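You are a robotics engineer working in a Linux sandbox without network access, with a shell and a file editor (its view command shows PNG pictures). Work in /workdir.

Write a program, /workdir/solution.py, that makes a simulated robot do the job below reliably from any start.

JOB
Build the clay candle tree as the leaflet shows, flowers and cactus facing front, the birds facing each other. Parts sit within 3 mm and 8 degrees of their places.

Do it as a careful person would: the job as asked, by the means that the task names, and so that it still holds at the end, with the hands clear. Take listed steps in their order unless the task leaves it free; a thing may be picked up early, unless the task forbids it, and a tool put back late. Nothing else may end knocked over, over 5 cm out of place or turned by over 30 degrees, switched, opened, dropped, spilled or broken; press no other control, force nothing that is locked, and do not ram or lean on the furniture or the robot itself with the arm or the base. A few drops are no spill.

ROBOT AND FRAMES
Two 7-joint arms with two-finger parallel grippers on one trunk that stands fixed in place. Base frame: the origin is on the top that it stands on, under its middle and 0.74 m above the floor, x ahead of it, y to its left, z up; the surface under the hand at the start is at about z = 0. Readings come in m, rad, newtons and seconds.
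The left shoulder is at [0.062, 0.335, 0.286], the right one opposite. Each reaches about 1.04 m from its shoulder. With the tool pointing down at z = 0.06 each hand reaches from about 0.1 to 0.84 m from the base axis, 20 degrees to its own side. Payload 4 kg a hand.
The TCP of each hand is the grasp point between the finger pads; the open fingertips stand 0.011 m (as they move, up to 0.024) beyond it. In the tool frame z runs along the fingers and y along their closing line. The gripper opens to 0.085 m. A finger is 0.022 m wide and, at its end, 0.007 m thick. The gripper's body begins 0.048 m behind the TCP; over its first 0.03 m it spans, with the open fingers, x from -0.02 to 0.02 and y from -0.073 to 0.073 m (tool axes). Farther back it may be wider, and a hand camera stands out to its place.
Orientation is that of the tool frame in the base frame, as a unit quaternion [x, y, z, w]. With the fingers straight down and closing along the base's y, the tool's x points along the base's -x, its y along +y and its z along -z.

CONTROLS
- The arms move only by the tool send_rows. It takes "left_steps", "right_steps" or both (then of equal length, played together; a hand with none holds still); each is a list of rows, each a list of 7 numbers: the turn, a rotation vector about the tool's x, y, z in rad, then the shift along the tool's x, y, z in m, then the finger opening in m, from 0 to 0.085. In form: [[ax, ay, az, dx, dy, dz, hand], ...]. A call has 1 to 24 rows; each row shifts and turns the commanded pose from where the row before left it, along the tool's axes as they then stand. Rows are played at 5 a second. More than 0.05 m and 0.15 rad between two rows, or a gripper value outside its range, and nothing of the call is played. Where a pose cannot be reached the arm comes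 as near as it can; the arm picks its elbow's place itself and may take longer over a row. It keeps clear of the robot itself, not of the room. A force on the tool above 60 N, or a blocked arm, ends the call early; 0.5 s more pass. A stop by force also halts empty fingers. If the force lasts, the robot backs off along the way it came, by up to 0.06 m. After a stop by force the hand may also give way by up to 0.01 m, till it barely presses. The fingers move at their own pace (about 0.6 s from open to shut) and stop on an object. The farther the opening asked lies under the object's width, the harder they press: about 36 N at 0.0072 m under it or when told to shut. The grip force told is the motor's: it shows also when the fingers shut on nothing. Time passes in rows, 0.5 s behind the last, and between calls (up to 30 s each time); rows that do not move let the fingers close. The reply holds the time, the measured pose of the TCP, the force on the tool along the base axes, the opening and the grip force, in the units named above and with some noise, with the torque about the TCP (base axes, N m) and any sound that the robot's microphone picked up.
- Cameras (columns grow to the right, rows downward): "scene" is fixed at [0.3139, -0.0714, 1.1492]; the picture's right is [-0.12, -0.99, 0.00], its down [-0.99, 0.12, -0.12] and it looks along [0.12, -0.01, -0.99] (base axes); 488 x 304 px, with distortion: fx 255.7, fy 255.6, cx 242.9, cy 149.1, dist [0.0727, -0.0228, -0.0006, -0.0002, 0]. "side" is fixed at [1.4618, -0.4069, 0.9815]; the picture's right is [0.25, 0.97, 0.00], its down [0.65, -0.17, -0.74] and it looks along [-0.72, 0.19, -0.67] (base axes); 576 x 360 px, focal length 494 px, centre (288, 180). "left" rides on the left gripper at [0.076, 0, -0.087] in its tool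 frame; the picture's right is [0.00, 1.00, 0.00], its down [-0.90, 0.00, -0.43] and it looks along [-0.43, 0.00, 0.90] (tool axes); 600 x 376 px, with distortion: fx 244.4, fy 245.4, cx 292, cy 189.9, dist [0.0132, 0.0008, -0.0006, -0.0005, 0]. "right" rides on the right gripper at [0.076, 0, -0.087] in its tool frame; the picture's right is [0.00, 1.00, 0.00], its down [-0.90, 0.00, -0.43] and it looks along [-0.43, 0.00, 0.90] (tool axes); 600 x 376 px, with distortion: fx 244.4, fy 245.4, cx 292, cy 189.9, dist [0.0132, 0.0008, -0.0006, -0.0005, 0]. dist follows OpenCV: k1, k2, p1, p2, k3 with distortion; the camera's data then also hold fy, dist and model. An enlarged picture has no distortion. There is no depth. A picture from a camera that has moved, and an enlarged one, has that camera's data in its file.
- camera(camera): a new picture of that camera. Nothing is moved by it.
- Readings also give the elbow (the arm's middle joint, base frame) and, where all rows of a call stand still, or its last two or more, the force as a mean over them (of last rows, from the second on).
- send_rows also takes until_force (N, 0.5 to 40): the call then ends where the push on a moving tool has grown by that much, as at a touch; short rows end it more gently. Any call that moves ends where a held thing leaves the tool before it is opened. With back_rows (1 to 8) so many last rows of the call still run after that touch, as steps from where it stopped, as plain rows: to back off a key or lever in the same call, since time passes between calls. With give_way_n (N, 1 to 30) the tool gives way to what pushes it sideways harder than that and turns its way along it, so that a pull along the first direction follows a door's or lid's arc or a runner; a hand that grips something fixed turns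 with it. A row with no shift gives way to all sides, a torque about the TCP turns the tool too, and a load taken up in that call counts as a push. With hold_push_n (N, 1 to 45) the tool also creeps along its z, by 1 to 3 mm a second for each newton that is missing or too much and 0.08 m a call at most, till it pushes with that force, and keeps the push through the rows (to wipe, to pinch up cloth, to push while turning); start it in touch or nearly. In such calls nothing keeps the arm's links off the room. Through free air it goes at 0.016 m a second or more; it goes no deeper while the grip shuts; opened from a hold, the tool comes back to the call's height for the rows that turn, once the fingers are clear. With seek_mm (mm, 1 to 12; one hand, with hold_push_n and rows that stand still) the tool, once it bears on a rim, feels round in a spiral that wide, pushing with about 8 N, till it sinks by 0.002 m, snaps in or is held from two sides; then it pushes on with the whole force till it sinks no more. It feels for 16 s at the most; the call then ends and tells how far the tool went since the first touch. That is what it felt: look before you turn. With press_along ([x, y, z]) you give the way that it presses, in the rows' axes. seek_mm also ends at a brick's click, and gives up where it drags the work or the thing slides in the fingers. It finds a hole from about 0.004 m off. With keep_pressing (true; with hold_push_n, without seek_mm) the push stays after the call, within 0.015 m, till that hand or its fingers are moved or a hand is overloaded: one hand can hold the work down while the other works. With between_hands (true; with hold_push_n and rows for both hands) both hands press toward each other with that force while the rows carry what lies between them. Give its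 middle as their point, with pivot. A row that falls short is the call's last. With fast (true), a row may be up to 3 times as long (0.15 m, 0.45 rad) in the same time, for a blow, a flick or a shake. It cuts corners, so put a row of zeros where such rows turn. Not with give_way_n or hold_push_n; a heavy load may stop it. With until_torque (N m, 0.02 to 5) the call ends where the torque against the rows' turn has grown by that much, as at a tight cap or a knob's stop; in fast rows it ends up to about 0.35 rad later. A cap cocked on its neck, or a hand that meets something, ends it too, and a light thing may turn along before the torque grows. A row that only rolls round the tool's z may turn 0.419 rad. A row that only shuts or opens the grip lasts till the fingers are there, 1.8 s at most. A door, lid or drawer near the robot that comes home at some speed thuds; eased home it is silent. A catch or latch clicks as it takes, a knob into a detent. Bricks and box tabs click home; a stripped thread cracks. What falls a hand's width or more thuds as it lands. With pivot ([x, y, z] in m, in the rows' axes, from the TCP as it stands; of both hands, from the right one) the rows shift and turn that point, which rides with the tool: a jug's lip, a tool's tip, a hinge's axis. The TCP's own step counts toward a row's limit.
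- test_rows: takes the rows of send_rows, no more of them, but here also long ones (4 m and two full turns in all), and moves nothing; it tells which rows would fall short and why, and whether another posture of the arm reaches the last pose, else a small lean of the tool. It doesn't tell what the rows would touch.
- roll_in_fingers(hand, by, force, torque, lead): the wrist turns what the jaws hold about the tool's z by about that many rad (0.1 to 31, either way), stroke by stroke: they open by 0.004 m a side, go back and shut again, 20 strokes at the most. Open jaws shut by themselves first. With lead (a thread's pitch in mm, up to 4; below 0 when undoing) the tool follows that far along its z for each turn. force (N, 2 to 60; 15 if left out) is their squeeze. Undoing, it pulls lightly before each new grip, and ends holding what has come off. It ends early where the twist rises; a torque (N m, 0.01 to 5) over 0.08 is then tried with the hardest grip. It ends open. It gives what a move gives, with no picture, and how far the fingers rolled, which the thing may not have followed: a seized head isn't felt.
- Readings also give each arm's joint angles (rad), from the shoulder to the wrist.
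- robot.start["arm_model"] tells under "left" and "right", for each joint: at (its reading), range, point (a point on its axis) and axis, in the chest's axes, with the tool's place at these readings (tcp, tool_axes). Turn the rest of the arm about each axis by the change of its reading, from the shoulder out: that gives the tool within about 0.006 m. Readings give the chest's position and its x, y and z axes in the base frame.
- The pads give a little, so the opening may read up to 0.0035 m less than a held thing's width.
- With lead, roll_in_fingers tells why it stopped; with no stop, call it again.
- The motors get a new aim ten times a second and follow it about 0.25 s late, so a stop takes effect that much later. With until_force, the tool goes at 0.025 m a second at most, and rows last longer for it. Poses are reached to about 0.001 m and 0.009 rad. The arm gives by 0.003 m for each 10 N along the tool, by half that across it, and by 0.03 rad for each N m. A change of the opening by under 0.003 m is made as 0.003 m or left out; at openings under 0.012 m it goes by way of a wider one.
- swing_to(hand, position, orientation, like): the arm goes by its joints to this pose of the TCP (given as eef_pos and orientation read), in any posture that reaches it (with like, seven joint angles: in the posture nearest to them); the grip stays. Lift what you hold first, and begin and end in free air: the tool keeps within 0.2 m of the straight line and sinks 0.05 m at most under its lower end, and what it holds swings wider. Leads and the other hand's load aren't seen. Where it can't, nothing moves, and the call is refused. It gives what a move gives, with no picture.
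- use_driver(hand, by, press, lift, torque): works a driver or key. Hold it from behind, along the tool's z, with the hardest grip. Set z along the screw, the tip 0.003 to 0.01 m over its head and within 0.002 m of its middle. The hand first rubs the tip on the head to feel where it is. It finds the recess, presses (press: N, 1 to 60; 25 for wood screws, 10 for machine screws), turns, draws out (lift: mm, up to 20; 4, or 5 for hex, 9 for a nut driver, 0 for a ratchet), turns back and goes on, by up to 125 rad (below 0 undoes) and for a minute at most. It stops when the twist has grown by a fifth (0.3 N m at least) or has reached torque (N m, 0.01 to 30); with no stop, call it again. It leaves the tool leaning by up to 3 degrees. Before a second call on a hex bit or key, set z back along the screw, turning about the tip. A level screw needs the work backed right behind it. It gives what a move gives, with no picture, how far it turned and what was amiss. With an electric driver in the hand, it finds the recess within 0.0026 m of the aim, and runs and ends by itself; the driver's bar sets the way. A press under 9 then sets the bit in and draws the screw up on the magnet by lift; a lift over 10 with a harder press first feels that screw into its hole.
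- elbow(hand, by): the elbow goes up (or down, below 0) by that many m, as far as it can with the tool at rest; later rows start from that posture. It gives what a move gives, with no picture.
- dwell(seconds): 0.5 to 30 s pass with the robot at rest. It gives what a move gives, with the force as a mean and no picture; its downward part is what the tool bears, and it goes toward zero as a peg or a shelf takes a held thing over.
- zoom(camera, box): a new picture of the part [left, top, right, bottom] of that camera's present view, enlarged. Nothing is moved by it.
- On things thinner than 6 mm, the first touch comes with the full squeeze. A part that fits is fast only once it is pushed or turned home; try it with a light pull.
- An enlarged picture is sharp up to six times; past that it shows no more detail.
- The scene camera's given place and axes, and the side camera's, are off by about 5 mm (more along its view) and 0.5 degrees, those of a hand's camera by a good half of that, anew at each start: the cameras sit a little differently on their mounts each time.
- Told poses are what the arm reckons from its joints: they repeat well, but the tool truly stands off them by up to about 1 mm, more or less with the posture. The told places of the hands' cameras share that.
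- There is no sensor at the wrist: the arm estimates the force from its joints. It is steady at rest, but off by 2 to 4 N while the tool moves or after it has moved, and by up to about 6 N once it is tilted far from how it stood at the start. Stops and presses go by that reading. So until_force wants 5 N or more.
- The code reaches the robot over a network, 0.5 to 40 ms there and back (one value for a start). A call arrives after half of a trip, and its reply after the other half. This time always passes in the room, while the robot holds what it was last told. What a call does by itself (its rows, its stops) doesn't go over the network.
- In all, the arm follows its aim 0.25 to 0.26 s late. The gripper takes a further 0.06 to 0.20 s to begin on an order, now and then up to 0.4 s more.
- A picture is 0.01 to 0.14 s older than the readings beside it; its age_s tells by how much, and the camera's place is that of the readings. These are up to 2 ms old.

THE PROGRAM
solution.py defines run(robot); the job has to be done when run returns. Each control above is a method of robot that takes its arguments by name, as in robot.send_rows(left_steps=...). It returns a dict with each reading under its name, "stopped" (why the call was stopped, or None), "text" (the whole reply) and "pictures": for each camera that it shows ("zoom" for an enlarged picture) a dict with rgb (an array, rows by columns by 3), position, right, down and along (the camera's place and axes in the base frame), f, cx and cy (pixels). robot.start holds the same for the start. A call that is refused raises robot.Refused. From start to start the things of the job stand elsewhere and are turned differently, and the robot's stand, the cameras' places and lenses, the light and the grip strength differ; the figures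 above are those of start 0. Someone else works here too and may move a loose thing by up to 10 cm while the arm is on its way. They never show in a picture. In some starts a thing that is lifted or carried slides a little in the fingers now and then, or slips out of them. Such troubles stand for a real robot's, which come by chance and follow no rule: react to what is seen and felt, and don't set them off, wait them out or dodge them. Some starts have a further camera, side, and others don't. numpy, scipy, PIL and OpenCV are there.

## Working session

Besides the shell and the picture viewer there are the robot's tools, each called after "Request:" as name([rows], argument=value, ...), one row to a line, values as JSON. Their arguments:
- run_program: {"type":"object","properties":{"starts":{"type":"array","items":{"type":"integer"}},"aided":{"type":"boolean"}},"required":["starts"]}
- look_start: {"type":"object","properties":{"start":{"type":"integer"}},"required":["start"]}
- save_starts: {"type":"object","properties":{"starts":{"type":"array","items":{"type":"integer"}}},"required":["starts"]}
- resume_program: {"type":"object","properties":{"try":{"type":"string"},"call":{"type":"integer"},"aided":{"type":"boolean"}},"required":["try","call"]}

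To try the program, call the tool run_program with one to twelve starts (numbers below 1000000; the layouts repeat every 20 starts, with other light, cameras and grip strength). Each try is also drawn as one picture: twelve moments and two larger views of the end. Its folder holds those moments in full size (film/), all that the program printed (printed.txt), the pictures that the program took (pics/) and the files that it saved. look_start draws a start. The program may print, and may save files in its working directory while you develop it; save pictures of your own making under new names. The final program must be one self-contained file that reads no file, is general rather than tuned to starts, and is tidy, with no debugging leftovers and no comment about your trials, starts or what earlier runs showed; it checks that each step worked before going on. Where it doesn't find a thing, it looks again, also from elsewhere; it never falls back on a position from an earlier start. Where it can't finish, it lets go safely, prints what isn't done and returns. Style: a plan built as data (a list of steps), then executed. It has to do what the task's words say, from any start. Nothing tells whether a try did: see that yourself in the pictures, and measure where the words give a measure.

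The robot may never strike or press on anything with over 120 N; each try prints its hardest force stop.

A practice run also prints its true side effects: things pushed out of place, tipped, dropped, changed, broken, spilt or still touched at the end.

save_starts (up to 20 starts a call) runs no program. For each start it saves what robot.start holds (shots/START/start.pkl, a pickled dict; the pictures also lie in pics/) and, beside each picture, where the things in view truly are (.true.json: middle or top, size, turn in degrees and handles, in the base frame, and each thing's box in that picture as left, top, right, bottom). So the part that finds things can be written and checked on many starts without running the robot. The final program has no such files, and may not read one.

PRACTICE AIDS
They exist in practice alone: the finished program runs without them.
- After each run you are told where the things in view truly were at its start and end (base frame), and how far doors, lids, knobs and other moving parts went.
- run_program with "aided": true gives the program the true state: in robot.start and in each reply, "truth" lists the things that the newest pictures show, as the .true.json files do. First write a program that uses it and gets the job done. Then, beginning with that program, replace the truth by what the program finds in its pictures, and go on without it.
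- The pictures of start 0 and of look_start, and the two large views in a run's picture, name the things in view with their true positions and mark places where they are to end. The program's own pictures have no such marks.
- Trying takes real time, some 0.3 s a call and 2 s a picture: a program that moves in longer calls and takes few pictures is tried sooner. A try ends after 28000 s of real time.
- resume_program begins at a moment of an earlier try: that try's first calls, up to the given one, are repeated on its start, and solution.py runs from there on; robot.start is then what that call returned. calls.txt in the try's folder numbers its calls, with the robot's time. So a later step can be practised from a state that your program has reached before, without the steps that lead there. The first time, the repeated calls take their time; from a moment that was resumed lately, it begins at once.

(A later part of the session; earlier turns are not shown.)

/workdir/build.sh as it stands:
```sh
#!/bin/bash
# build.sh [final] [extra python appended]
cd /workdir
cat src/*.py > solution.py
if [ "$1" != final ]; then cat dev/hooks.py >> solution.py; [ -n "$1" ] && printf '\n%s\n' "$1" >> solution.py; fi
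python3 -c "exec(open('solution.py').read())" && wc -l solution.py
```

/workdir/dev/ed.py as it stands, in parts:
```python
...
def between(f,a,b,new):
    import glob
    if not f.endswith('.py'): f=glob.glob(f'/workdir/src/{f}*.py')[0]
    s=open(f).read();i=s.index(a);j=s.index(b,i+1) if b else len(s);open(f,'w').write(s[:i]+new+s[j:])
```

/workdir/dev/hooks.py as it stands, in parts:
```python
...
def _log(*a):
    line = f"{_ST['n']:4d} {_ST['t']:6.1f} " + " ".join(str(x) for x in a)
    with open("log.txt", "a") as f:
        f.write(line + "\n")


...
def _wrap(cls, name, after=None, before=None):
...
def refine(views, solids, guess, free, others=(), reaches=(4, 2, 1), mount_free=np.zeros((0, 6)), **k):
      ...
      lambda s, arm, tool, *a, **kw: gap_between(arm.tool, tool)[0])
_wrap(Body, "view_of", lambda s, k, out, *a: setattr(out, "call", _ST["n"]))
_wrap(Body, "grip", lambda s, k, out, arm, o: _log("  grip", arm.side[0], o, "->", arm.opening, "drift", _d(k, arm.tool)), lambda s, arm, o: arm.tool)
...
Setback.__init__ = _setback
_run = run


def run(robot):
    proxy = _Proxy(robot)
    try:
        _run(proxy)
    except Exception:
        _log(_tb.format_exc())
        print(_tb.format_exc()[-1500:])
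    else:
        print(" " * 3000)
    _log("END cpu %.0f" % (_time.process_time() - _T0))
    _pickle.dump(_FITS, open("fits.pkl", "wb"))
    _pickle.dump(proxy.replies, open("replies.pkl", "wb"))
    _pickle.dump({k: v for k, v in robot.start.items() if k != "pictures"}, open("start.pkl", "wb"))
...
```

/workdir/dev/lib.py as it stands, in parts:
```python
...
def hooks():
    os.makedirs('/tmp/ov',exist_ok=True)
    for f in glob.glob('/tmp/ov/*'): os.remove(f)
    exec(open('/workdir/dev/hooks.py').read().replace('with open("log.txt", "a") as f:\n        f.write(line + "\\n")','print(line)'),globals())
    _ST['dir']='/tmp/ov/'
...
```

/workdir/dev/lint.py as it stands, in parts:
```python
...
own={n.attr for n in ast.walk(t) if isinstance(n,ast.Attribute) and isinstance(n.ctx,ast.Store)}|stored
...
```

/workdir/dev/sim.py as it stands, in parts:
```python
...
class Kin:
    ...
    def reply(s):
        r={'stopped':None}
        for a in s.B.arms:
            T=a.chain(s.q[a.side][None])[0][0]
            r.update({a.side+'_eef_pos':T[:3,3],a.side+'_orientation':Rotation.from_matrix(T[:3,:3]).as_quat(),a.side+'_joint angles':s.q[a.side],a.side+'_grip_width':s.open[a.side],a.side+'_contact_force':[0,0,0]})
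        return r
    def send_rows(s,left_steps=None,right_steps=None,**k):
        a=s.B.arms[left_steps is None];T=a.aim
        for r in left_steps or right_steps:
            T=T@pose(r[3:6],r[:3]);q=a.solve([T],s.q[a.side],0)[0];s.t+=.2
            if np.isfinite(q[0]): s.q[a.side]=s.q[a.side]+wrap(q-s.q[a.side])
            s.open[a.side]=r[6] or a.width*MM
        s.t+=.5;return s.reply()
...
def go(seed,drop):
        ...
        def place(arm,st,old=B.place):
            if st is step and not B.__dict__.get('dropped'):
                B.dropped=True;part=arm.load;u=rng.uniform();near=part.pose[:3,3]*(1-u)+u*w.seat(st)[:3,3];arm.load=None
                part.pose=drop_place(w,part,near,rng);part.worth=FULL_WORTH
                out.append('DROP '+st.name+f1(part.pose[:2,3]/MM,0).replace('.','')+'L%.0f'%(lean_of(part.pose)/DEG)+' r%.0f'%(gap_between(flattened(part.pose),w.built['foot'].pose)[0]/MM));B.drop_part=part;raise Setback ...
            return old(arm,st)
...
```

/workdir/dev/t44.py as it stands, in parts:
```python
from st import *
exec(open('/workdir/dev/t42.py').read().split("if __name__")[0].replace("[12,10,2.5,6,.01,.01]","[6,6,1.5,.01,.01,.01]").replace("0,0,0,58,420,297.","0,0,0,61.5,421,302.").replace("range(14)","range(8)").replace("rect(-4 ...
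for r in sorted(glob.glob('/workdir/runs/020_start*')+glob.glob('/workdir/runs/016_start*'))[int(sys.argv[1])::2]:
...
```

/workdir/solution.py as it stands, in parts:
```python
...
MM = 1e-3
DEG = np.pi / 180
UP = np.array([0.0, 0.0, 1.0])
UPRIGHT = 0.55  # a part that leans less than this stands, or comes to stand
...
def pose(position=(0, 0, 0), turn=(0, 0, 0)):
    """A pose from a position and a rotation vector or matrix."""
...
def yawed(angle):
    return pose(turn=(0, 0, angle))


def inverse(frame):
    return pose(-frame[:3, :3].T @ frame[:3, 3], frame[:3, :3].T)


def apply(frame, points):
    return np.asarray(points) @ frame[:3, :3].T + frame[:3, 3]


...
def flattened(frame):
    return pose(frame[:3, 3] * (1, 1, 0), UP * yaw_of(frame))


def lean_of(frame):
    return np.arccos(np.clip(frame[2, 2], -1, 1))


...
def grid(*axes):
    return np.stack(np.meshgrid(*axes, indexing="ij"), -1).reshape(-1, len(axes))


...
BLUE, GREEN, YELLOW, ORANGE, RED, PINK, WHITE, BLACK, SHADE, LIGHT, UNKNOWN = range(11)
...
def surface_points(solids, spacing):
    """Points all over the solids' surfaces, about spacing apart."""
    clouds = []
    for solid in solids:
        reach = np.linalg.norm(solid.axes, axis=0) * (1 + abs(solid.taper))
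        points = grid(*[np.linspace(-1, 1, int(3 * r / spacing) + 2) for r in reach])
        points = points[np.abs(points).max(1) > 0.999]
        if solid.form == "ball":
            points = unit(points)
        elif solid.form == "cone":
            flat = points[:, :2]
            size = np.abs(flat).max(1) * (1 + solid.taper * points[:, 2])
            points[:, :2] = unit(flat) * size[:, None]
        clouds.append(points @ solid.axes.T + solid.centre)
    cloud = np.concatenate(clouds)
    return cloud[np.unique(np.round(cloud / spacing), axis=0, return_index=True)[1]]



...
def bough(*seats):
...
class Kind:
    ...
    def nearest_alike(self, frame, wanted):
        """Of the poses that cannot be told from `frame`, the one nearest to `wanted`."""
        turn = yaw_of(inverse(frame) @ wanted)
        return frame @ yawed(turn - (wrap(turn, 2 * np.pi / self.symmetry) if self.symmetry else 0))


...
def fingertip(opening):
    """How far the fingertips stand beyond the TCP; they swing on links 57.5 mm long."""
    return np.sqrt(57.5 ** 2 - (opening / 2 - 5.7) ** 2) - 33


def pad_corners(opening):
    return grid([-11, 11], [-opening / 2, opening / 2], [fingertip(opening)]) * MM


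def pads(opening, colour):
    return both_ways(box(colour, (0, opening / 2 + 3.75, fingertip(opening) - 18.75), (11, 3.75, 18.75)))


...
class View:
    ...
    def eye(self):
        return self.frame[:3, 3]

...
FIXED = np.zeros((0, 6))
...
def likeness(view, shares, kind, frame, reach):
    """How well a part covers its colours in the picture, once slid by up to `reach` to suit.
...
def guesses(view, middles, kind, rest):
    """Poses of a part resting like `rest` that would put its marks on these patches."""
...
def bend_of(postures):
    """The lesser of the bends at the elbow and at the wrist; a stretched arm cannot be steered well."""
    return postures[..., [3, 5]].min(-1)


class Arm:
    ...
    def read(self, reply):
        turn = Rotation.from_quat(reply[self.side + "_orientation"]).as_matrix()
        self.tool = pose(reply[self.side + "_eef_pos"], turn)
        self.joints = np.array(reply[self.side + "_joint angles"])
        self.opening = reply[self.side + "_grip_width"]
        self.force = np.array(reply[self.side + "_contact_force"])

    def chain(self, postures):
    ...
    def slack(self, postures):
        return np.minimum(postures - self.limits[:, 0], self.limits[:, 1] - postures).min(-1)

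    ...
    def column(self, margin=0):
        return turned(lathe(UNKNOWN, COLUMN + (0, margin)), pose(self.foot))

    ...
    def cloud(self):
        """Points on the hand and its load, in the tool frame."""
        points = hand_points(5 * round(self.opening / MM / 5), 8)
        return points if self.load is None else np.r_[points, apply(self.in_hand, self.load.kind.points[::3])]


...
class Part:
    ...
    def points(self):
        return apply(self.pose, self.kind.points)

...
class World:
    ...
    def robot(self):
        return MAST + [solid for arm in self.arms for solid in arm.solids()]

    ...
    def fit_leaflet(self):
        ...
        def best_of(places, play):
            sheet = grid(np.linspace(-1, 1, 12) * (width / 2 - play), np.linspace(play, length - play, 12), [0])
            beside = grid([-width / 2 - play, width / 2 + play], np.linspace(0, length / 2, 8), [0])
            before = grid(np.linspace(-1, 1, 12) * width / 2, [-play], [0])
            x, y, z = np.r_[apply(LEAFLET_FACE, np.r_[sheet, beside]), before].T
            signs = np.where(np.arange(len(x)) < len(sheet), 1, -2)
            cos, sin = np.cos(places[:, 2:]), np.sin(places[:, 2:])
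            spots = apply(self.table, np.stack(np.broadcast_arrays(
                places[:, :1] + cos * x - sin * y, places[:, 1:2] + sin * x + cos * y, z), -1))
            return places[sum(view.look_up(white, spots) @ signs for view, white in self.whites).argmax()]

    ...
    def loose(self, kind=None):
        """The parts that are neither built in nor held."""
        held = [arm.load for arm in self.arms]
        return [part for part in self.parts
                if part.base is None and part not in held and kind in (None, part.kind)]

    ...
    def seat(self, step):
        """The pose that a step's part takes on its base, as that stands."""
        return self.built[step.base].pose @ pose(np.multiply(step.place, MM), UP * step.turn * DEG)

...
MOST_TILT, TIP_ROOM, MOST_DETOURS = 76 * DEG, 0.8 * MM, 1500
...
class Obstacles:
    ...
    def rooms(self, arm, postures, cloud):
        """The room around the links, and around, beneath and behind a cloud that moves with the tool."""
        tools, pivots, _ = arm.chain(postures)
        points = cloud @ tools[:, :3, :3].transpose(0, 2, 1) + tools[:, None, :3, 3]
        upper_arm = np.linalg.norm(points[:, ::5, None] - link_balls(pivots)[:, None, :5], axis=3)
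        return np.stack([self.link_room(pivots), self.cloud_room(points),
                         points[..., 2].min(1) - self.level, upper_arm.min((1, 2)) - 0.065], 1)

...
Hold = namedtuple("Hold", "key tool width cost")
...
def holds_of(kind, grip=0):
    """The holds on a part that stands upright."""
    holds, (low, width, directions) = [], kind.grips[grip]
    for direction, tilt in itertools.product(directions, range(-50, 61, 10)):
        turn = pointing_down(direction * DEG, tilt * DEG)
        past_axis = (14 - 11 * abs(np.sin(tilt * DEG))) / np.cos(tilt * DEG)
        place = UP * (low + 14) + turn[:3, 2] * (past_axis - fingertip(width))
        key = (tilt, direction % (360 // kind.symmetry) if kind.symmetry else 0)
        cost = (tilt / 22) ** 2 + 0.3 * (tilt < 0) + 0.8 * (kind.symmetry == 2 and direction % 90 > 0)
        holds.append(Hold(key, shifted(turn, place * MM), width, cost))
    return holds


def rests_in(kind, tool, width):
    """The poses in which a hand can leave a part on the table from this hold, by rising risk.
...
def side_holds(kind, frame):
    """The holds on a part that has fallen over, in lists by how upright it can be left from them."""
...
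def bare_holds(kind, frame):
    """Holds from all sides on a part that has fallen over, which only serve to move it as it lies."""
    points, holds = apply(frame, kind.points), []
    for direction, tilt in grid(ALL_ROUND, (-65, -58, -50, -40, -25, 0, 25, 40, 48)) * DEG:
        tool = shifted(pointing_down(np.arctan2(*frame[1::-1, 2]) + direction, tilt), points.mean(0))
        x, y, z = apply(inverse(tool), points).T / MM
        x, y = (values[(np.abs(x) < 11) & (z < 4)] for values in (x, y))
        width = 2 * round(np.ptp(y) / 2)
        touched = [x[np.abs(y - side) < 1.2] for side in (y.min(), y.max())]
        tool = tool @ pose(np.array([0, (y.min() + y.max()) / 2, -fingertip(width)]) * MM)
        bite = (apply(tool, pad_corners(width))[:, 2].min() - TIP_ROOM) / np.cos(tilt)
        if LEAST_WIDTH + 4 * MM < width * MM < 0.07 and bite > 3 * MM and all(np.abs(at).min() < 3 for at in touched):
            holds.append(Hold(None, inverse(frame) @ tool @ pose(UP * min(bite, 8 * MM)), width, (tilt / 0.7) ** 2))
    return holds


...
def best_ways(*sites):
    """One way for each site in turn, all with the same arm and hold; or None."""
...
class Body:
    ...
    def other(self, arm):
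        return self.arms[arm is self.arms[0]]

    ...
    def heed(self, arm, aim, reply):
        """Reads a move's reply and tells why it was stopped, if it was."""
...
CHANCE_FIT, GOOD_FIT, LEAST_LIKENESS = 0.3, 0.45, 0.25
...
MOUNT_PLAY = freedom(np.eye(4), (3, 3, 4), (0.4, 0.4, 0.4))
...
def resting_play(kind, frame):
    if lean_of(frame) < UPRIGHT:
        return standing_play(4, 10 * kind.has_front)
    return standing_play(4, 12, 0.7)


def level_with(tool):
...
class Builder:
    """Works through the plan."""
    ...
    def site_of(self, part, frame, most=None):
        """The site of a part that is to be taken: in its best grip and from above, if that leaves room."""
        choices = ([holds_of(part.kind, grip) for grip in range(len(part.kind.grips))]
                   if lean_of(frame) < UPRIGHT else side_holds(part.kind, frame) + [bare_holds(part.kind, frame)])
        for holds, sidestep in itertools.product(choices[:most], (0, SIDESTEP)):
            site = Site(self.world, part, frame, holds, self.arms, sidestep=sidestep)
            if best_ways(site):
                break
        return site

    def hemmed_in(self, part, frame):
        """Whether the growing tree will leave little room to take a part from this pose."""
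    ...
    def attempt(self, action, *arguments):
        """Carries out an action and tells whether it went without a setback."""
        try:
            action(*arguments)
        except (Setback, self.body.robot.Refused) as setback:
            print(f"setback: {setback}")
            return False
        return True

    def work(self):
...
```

Request:
resume_program(try="020_start84", call=251, aided=true)

```text
start 84: the program ran to its end; ended at 886 s after 321 calls; force stops 0; side effects: none; picture: runs/022_start84/film.png
truly, at the start (base frame, m): clay tree foot middle [0.336, -0.274, 0.103], turned 137.0 degrees; long bough middle [0.48, -0.108, 0.028], turned 131.0 degrees; tall bead middle [0.442, -0.197, 0.021], turned 163.0 degrees; short bough middle [0.694, -0.326, 0.025], turned 110.0 degrees; short bead middle [0.211, 0.116, 0.011], turned 112.0 degrees; clay cactus middle [0.287, 0.079, 0.029], turned -101.0 degrees; clay pineapple middle [0.347, 0.096, 0.027], turned -108.0 degrees; clay pineapple middle [0.014, 0.17, 0.027], turned -79.0 degrees; yellow clay flower middle [0.518, -0.299, 0.025], turned 143.0 degrees; yellow clay flower middle [0.152, -0.198, 0.025], turned 137.0 degrees; pink clay flower middle [0.521, -0.387, 0.025], turned 79.0 degrees; pink clay flower middle [0.181, -0.081, 0.025], turned 141.0 degrees; clay bird middle [0.649, -0.424, 0.023], turned 115.0 degrees; clay bird middle [0.172, 0.034, 0.023], turned 120.0 degrees; candle cup middle [0.619, -0.672, 0.018], turned -70.0 degrees; candle cup middle [0.317, -0.09, 0.018], turned 142.0 degrees
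truly, at the end (base frame, m): clay tree foot middle [0.335, -0.274, 0.103], turned 137.0 degrees; long bough middle [0.335, -0.274, 0.104], turned 138.0 degrees; tall bead middle [0.335, -0.274, 0.123], turned -131.0 degrees; short bough middle [0.335, -0.274, 0.169], turned 137.0 degrees; short bead middle [0.335, -0.275, 0.181], turned 47.0 degrees; clay cactus middle [0.377, -0.23, 0.052], turned 134.0 degrees; clay pineapple middle [0.396, -0.272, 0.05], turned -152.0 degrees; clay pineapple middle [0.333, -0.213, 0.05], turned -56.0 degrees; yellow clay flower middle [0.377, -0.312, 0.122], turned 138.0 degrees; yellow clay flower middle [0.294, -0.237, 0.122], turned 137.0 degrees; pink clay flower middle [0.411, -0.343, 0.128], turned 138.0 degrees; pink clay flower middle [0.26, -0.206, 0.128], turned 138.0 degrees; clay bird middle [0.391, -0.325, 0.203], turned 137.0 degrees; clay bird middle [0.281, -0.223, 0.203], turned -43.0 degrees; candle cup middle [0.448, -0.376, 0.138], turned -75.0 degrees; candle cup middle [0.336, -0.274, 0.21], turned 122.0 degrees
```

```bash
cd /workdir; head -5 runs/022_start84/printed.txt | cut -c1-200; grep -E "STEP|NOTE|SETBACK|STOPPED|PLACED" runs/022_start84/log.txt | head -20 | cut -c1-150
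```

```text
the candle tree is built
                                                                                                                                                                                                        
 251    0.0 STEP tall bead cpu 0
 263  431.1 NOTE put_down tall bead 1
 276  451.6 STEP tall bead cpu 20
 285  468.8 NOTE put_down tall bead 1
 296  489.7 STEP tall bead cpu 31
 319  524.6 PLACED tall bead true [1.1,0.2,-0.6] yaw 1.8 tilt 0 base [0.8,0.2,0.5] yaw -0.2 tilt 0
 319  524.6 STEP short bough cpu 39
 340  553.9 PLACED short bough true [0.9,-0.2,-0.3] yaw 0.2 tilt 0 base [0.8,-0.3,0.5] yaw -0.6 tilt 0
 340  553.9 STEP short bead cpu 44
 362  584.3 PLACED short bead true [1.7,-0.3,-0.1] yaw 0.2 tilt 0 base [1.,-0.4,1.1] yaw -0.7 tilt 0
 362  584.3 STEP left bird cpu 52
 385  618.9 PLACED left bird true [-0.4,0.9,0.4] yaw -0.3 tilt 0 base [-0.4,1.4,0.5] yaw -0.1 tilt 0
 385  618.9 STEP right bird cpu 61
 405  644.7 PLACED right bird true [-0.4,0.7,-0.1] yaw -0.3 tilt 0 base [-0.3,0.8,0.5] yaw -0.4 tilt 0
 405  644.7 STEP top cup cpu 67
 427  671.1 PLACED top cup true [-0.1,1.2,0.4] tilt 0 base [-0.7,0.7,0.6] yaw -0.5 tilt 0
 427  671.1 STEP left cup cpu 75
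 452  703.7 PLACED left cup true - base [-0.5,1.1,-0.6] yaw 0.7 tilt 0
 452  703.7 STEP right cup cpu 86
 467  732.9 NOTE put_down cup 1
```

View /workdir/runs/022_start84/film.png

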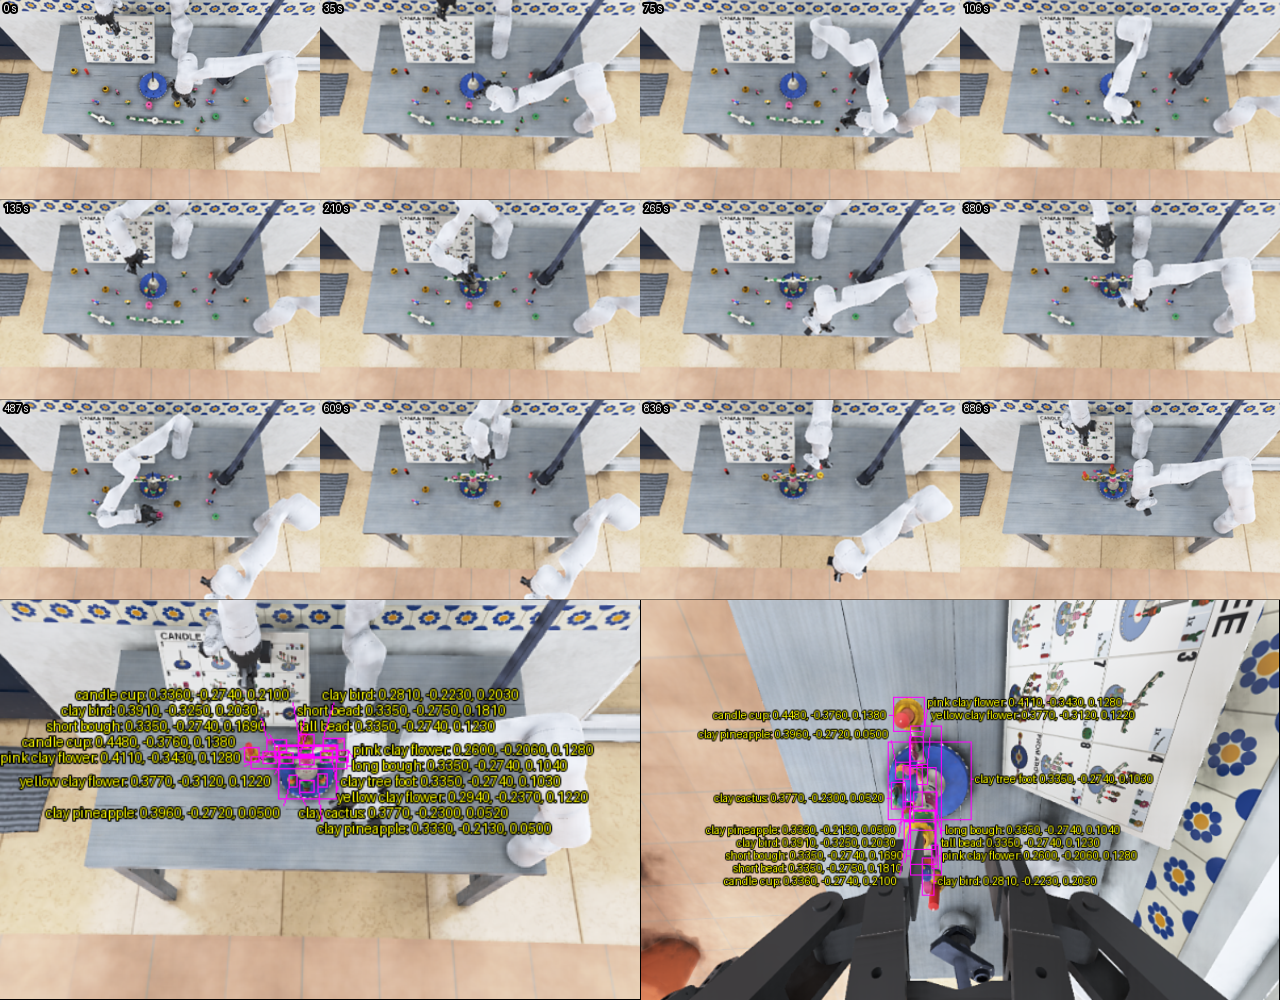

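```bash
cd /workdir; cat dev/lint.py | head -40; ./build.sh final; ./py dev/lint.py; awk 'length>110{print FILENAME":"FNR": "length}' src/*.py; awk '{print length}' solution.py | sort -n | awk '{a[int($1/10)*10]++} END{for(k in a) if (k+0>=90) print k, a[k]}'; cat dev/res.sh; cat dev/sum.py
```

```text
"""undefined / unused module-level names and long lines"""
import ast,builtins,sys,re,glob
src=''.join(open(f).read() for f in sorted(glob.glob('/workdir/src/*.py')))
t=ast.parse(src)
stored=set();loaded={}
for n in ast.walk(t):
    if isinstance(n,ast.Name):
        (stored.add(n.id) if isinstance(n.ctx,ast.Store) else loaded.setdefault(n.id,n.lineno))
    elif isinstance(n,(ast.FunctionDef,ast.ClassDef)): stored.add(n.name)
    elif isinstance(n,ast.arg): stored.add(n.arg)
    elif isinstance(n,ast.alias): stored.add((n.asname or n.name).split('.')[0])
    elif isinstance(n,ast.ExceptHandler) and n.name: stored.add(n.name)
attrs={n.attr for n in ast.walk(t) if isinstance(n,ast.Attribute) and isinstance(n.ctx,ast.Load)}
print('undefined',[n for n in loaded if n not in stored and not hasattr(builtins,n)])
print('unused',sorted(n for n in stored if n not in loaded and n not in attrs and not n.startswith('_')))
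print('unread attrs',sorted({n.attr for n in ast.walk(t) if isinstance(n,ast.Attribute) and isinstance(n.ctx,ast.Store)}-attrs))
own={n.attr for n in ast.walk(t) if isinstance(n,ast.Attribute) and isinstance(n.ctx,ast.Store)}|stored
print('unknown attrs',sorted({n.attr for n in ast.walk(t) if isinstance(n,ast.Attribute) and re.fullmatch(r'(self\.)?(self|world|body|eyes|arm|part)',ast.unparse(n.value))}-own))
print('long',sum(len(l)>112 for l in src.split('\n')),'lines',src.count('\n'))
2381 solution.py
undefined []
unused ['run']
unread attrs ['force']
unknown attrs ['astype']
long 12 lines 2381
src/40_measure.py:129: 111
src/50_arm.py:6: 111
src/50_arm.py:100: 118
src/60_world.py:118: 112
src/60_world.py:128: 112
src/60_world.py:263: 121
src/70_paths.py:51: 115
src/70_paths.py:84: 115
src/70_paths.py:216: 118
src/70_paths.py:217: 116
src/70_paths.py:223: 113
src/80_body.py:56: 111
src/80_body.py:142: 112
src/80_body.py:170: 113
src/85_survey.py:88: 115
src/85_survey.py:215: 112
src/90_builder.py:26: 114
src/90_builder.py:116: 116
src/90_builder.py:146: 115
src/90_builder.py:244: 111
90 206
100 119
110 23
120 1
#!/bin/bash
for d in /workdir/runs/0$1_start*; do echo "== ${d##*start}: $(grep -E "RESULT|Error" $d/log.txt | sed 's/clay //g;s/RESULT //' | awk '{$2="";print}' | sed 's/ | lying:$//;s/  / /' | tr '\n' ';')"; done
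"""sum.py run [starts]: short account of what went wrong"""
import sys,glob,re
n=int(sys.argv[1])
for r in sorted(glob.glob(f'/workdir/runs/{n:03d}_start*'),key=lambda r:int(r.split('start')[-1].split('_')[0])):
    s=r.split('start')[-1]
    if sys.argv[2:] and s not in sys.argv[2:]: continue
    L=open(r+'/log.txt').read().split('\n');out=[];step='';stops=0;placed=0
    for l in L:
        w=l.split()
        if len(w)<3: continue
        if w[2]=='STEP': step=l.split('STEP ')[1].split(' cpu')[0]
        elif w[2]=='PLACED': placed+=1
        elif w[2]=='STOPPED':
            if 'as was asked' in l: t=f'touch({step})'
            else: t=f'{w[0]}:STOP '+l.split('): ')[-1][:28]
            out.append(t)
        elif w[2] in('SETBACK','EVENT','REFUSED','NOTE'): out.append(f"{w[0]}:"+('' if w[2]=='SETBACK' else w[2][0]+' ')+' '.join(w[3:]).replace('.,',',').replace('.]',']').replace('clay ','')[:90]+(f' ({step})' if w[2]=='SETBACK' else ''))
        elif 'Error' in l: out.append(l[:150])
    o2=[]
    for t in out:
        k=t.split(':',1)[-1]
        if o2 and o2[-1][1]==k: o2[-1][2]+=1
        else: o2.append([t,k,1])
    print(f'== {s}: placed {placed};',L[-2].split(None,0)[0].strip() if len(L)>1 else '','|',' | '.join(t+(f' x{c}' if c>1 else '') for t,k,c in o2))
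```

```bash
cd /workdir; awk 'length>110{print FILENAME":"FNR": "$0}' src/*.py
```

```text
src/40_measure.py:129:         for first, second in np.argwhere(np.abs(np.abs(spans) - abs(span)) < 0.01) if abs(span) > 0.14 else []:
src/50_arm.py:6: FOLDED = np.array([(0, 0.05, 0, 1.4, 0, 1.7, 0), (0, -0.3, 0, 1.55, 0, 1.85, 0), (0, 0.45, 0, 1.2, 0, 1.5, 0)])
src/50_arm.py:100:         """How poorly postures suit: joints near their ends, a stretched arm, a wrist by the other arm or the mast."""
src/60_world.py:118:             sheet = grid(np.linspace(-1, 1, 12) * (width / 2 - play), np.linspace(play, length - play, 12), [0])
src/60_world.py:128:         place = best_of(grid(np.arange(-21, 22) * 0.02, np.arange(12) * 0.02, np.arange(-3, 4) * 8 * DEG), 0.02)
src/60_world.py:263:         matches = [[likeness(view, shares, part.kind, frame, 0.006) for frame in guesses(view, middles, part.kind, rest)]
src/70_paths.py:51:         _, firsts, cells = np.unique(np.rint(cloud / 0.03) @ (1, 1e2, 1e4), return_index=True, return_inverse=True)
src/70_paths.py:84:         if arm.slack(via) > 0.1 and bend_of(via) > 0.3 and via[1] > -0.35 and tool[2, 3] < 0.55 and tool[2, 2] < 0:
src/70_paths.py:216:         if LEAST_WIDTH + 4 * MM < width * MM < 0.07 and bite > 3 * MM and all(np.abs(at).min() < 3 for at in touched):
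src/70_paths.py:217:             holds.append(Hold(None, inverse(frame) @ tool @ pose(UP * min(bite, 8 * MM)), width, (tilt / 0.7) ** 2))
src/70_paths.py:223:     return [Hold(None, yawed(turn * DEG) @ inverse(arm.in_hand), width, 0) for turn in turns for width in widths]
src/80_body.py:56:             stopped = self.heed(arm, batch[-1], self.robot.send_rows(**{arm.side + "_steps": rows}, **options))
src/80_body.py:142:             if obstacles.rooms(arm, goal[None], arm.cloud())[0, :2].min() > 0 and self.go(arm, goal, obstacles):
src/80_body.py:170:         return next((arm.tool @ arm.mount for arm in self.arms if arm.side == camera), self.lenses[camera].frame)
src/85_survey.py:88:         first = refine(pad_views, pads(np.mean(openings), BLACK), np.eye(4), FIXED, (), (6, 3, 1.5, 1), MOUNT_PLAY)
src/85_survey.py:215:         return fit.agreement < GOOD_FIT or place[2] - apply(fit.pose @ inverse(bough.pose), place)[2] > 3.5 * MM
src/90_builder.py:26:                    if lean_of(frame) < UPRIGHT else side_holds(part.kind, frame) + [bare_holds(part.kind, frame)])
src/90_builder.py:116:         return not self.hemmed_in(part, flattened(frame)) and best_ways(self.site_of(part, flattened(frame)), *goal)
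src/90_builder.py:146:         frame = part.kind.nearest_alike(self.world.seat(part.step), part.pose) @ pose(UP * height, UP * turn * DEG)
src/90_builder.py:244:         gaps = {other: own.query(other.points())[0].min() for other in self.world.loose() if other is not kept}
```

```bash
cd /workdir; cat > /tmp/p4.py <<'E'
import sys;sys.path.insert(0,'/workdir/dev'); from ed import *
sub('40','''        for first, second in np.argwhere(np.abs(np.abs(spans) - abs(span)) < 0.01) if abs(span) > 0.14 else []:
''','''        for first, second in np.argwhere((np.abs(np.abs(spans) - abs(span)) < 0.01) & (abs(span) > 0.14)):
''')
sub('50','''(0, -0.3, 0, 1.55, 0, 1.85, 0), (0, 0.45, 0, 1.2, 0, 1.5, 0)])

''','''(0, -0.3, 0, 1.55, 0, 1.85, 0),
                   (0, 0.45, 0, 1.2, 0, 1.5, 0)])
''')
sub('50','joints near their ends, a stretched arm, a wrist by the other arm or the mast.','joints near their ends, a stretched arm, a wrist by a column.')
sub('50','''        self.force = np.array(reply[self.side + "_contact_force"])
''','')
sub('/workdir/dev/hooks.py','''_wrap(Body, "view_of"''','''_wrap(Arm, "read", lambda s, k, out, reply: setattr(s, "force", reply[s.side + "_contact_force"]))
_wrap(Body, "view_of"''')
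between('60','''            sheet = grid(np.linspace(-1, 1, 12) * (width''','''            x, y, z = np.r_''','''            across = np.linspace(-1, 1, 12)
            sheet = grid(across * (width / 2 - play), np.linspace(play, length - play, 12), [0])
            beside = grid([-width / 2 - play, width / 2 + play], np.linspace(0, length / 2, 8), [0])
            before = grid(across * width / 2, [-play], [0])
''')
sub('60','''        place = best_of(grid(np.arange(-21, 22) * 0.02, np.arange(12) * 0.02, np.arange(-3, 4) * 8 * DEG), 0.02)
''','''        place = best_of(grid(range(-21, 22), range(12), range(-3, 4)) * (0.02, 0.02, 8 * DEG), 0.02)
''')
sub('60','''        matches = [[likeness(view, shares, part.kind, frame, 0.006) for frame in guesses(view, middles, part.kind, rest)]
''','''        matches = [[likeness(view, shares, part.kind, frame, 0.006)
                    for frame in guesses(view, middles, part.kind, rest)]
''')
sub('70','''        _, firsts, cells = np.unique(np.rint(cloud / 0.03) @ (1, 1e2, 1e4), return_index=True, return_inverse=True)
''','''        codes = np.rint(cloud / 0.03) @ (1, 1e2, 1e4)
        _, firsts, cells = np.unique(codes, return_index=True, return_inverse=True)
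''')
sub('70','''        if arm.slack(via) > 0.1 and bend_of(via) > 0.3 and via[1] > -0.35 and tool[2, 3] < 0.55 and tool[2, 2] < 0:
''','''        modest = via[1] > -0.35 and tool[2, 3] < 0.55 and tool[2, 2] < 0
        if modest and arm.slack(via) > 0.1 and bend_of(via) > 0.3:
''')
between('70','''        touched = [x[np.abs''','''    return holds


def holds_now''','''        square = all(np.abs(x[np.abs(y - side) < 1.2]).min() < 3 for side in (y.min(), y.max()))
        tool = tool @ pose(np.array([0, (y.min() + y.max()) / 2, -fingertip(width)]) * MM)
        bite = min((apply(tool, pad_corners(width))[:, 2].min() - TIP_ROOM) / np.cos(tilt), 8 * MM)
        if square and 12 < width < 70 and bite > 3 * MM:
            holds.append(Hold(None, inverse(frame) @ tool @ pose(UP * bite), width, (tilt / 0.7) ** 2))
''')
sub('70','''    return [Hold(None, yawed(turn * DEG) @ inverse(arm.in_hand), width, 0) for turn in turns for width in widths]
''','''    tool = inverse(arm.in_hand)
    return [Hold(None, yawed(turn * DEG) @ tool, width, 0) for turn in turns for width in widths]
''')
sub('80','''            stopped = self.heed(arm, batch[-1], self.robot.send_rows(**{arm.side + "_steps": rows}, **options))
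''','''            reply = self.robot.send_rows(**{arm.side + "_steps": rows}, **options)
            stopped = self.heed(arm, batch[-1], reply)
''')
sub('80','''            if obstacles.rooms(arm, goal[None], arm.cloud())[0, :2].min() > 0 and self.go(arm, goal, obstacles):
''','''            free = obstacles.rooms(arm, goal[None], arm.cloud())[0, :2].min() > 0
            if free and self.go(arm, goal, obstacles):
''')
sub('80','''        return next((arm.tool @ arm.mount for arm in self.arms if arm.side == camera), self.lenses[camera].frame)
''','''        riding = {arm.side: arm.tool @ arm.mount for arm in self.arms}
        return riding.get(camera, self.lenses[camera].frame)
''')
sub('85','''        first = refine(pad_views, pads(np.mean(openings), BLACK), np.eye(4), FIXED, (), (6, 3, 1.5, 1), MOUNT_PLAY)
''','''        first = refine(pad_views, pads(np.mean(openings), BLACK), np.eye(4), FIXED, (), (6, 3, 1.5, 1),
                       MOUNT_PLAY)
''')
sub('85','''        return fit.agreement < GOOD_FIT or place[2] - apply(fit.pose @ inverse(bough.pose), place)[2] > 3.5 * MM
''','''        sunk = place[2] - apply(fit.pose @ inverse(bough.pose), place)[2]
        return fit.agreement < GOOD_FIT or sunk > 3.5 * MM
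''')
between('90','''        choices = ([holds_of''','''        for holds, sidestep in''','''        if lean_of(frame) < UPRIGHT:
            choices = [holds_of(part.kind, grip) for grip in range(len(part.kind.grips))]
        else:
            choices = side_holds(part.kind, frame) + [bare_holds(part.kind, frame)]
''')
sub('90','''        return not self.hemmed_in(part, flattened(frame)) and best_ways(self.site_of(part, flattened(frame)), *goal)
''','''        standing = flattened(frame)
        return not self.hemmed_in(part, standing) and best_ways(self.site_of(part, standing), *goal)
''')
sub('90','''        frame = part.kind.nearest_alike(self.world.seat(part.step), part.pose) @ pose(UP * height, UP * turn * DEG)
''','''        seat = part.kind.nearest_alike(self.world.seat(part.step), part.pose)
        frame = seat @ pose(UP * height, UP * turn * DEG)
''')
sub('90','''        gaps = {other: own.query(other.points())[0].min() for other in self.world.loose() if other is not kept}
''','''        others = [other for other in self.world.loose() if other is not kept]
        gaps = {other: own.query(other.points())[0].min() for other in others}
''')
sub('90','''        """Carries out an action and tells whether it went without a setback."""
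        try:
            action(*arguments)
        except (Setback, self.body.robot.Refused) as setback:
''','''        """Carries out an action and tells whether it went without a setback.

        A refused call counts as one, and so does a sum that breaks down on a useless picture.
        """
        try:
            action(*arguments)
        except (Setback, self.body.robot.Refused, ValueError) as setback:
''')
sub('/workdir/dev/hooks.py','''_run = run
''','''_run = run


def _attempt(self, action, *arguments):
    def guarded(*a):
        try:
            action(*a)
        except ValueError:
            _log("SETBACK ValueError", _tb.format_exc())
            raise
    return _attempt0(self, guarded, *arguments)


_attempt0, Builder.attempt = Builder.attempt, _attempt
''')
sub('10','''    return cloud[np.unique(np.round(cloud / spacing), axis=0, return_index=True)[1]]

''','''    return cloud[np.unique(np.round(cloud / spacing), axis=0, return_index=True)[1]]
''')
E
./py /tmp/p4.py; ./build.sh final; ./py dev/lint.py;  awk 'length>110{print FILENAME":"FNR": "$0}' src/*.py; grep -n -B3 -A1 -E "^# -{20}" solution.py | grep -c . ; python3 - <<'E'
import re
s=open('/workdir/solution.py').read()
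print([m.start() for m in re.finditer(r'\n{4,}',s)], len(re.findall(r'[^\n]\n\n# ---',s)), len(re.findall(r'[^\n]\n\n\n# ---',s)))
E
cd dev; timeout 500 ../py sim.py 3 2>&1 | tail -3
```

```text
2397 solution.py
undefined []
unused ['run']
unread attrs []
unknown attrs ['astype']
long 0 lines 2397
77
[] 1 12
3 ok t422 sw74 cpu88
```

```bash
cd /workdir; ls runs/022_start84 | grep -v ^ov_ | head -20; ls runs/022_start84/film; ls runs/022_start84/pics | tail -4
```

```text
calls.txt
film
film.png
fits.pkl
log.txt
pics
printed.txt
replies.pkl
solution.py
start.pkl
state_263_put.pkl
state_285_put.pkl
state_467_put.pkl
00_0s.png
01_35s.png
02_75s.png
03_106s.png
04_135s.png
05_210s.png
06_265s.png
07_380s.png
08_487s.png
09_609s.png
10_836s.png
11_886s.png
617_zoom.json
617_zoom.png
619_zoom.json
619_zoom.png
```

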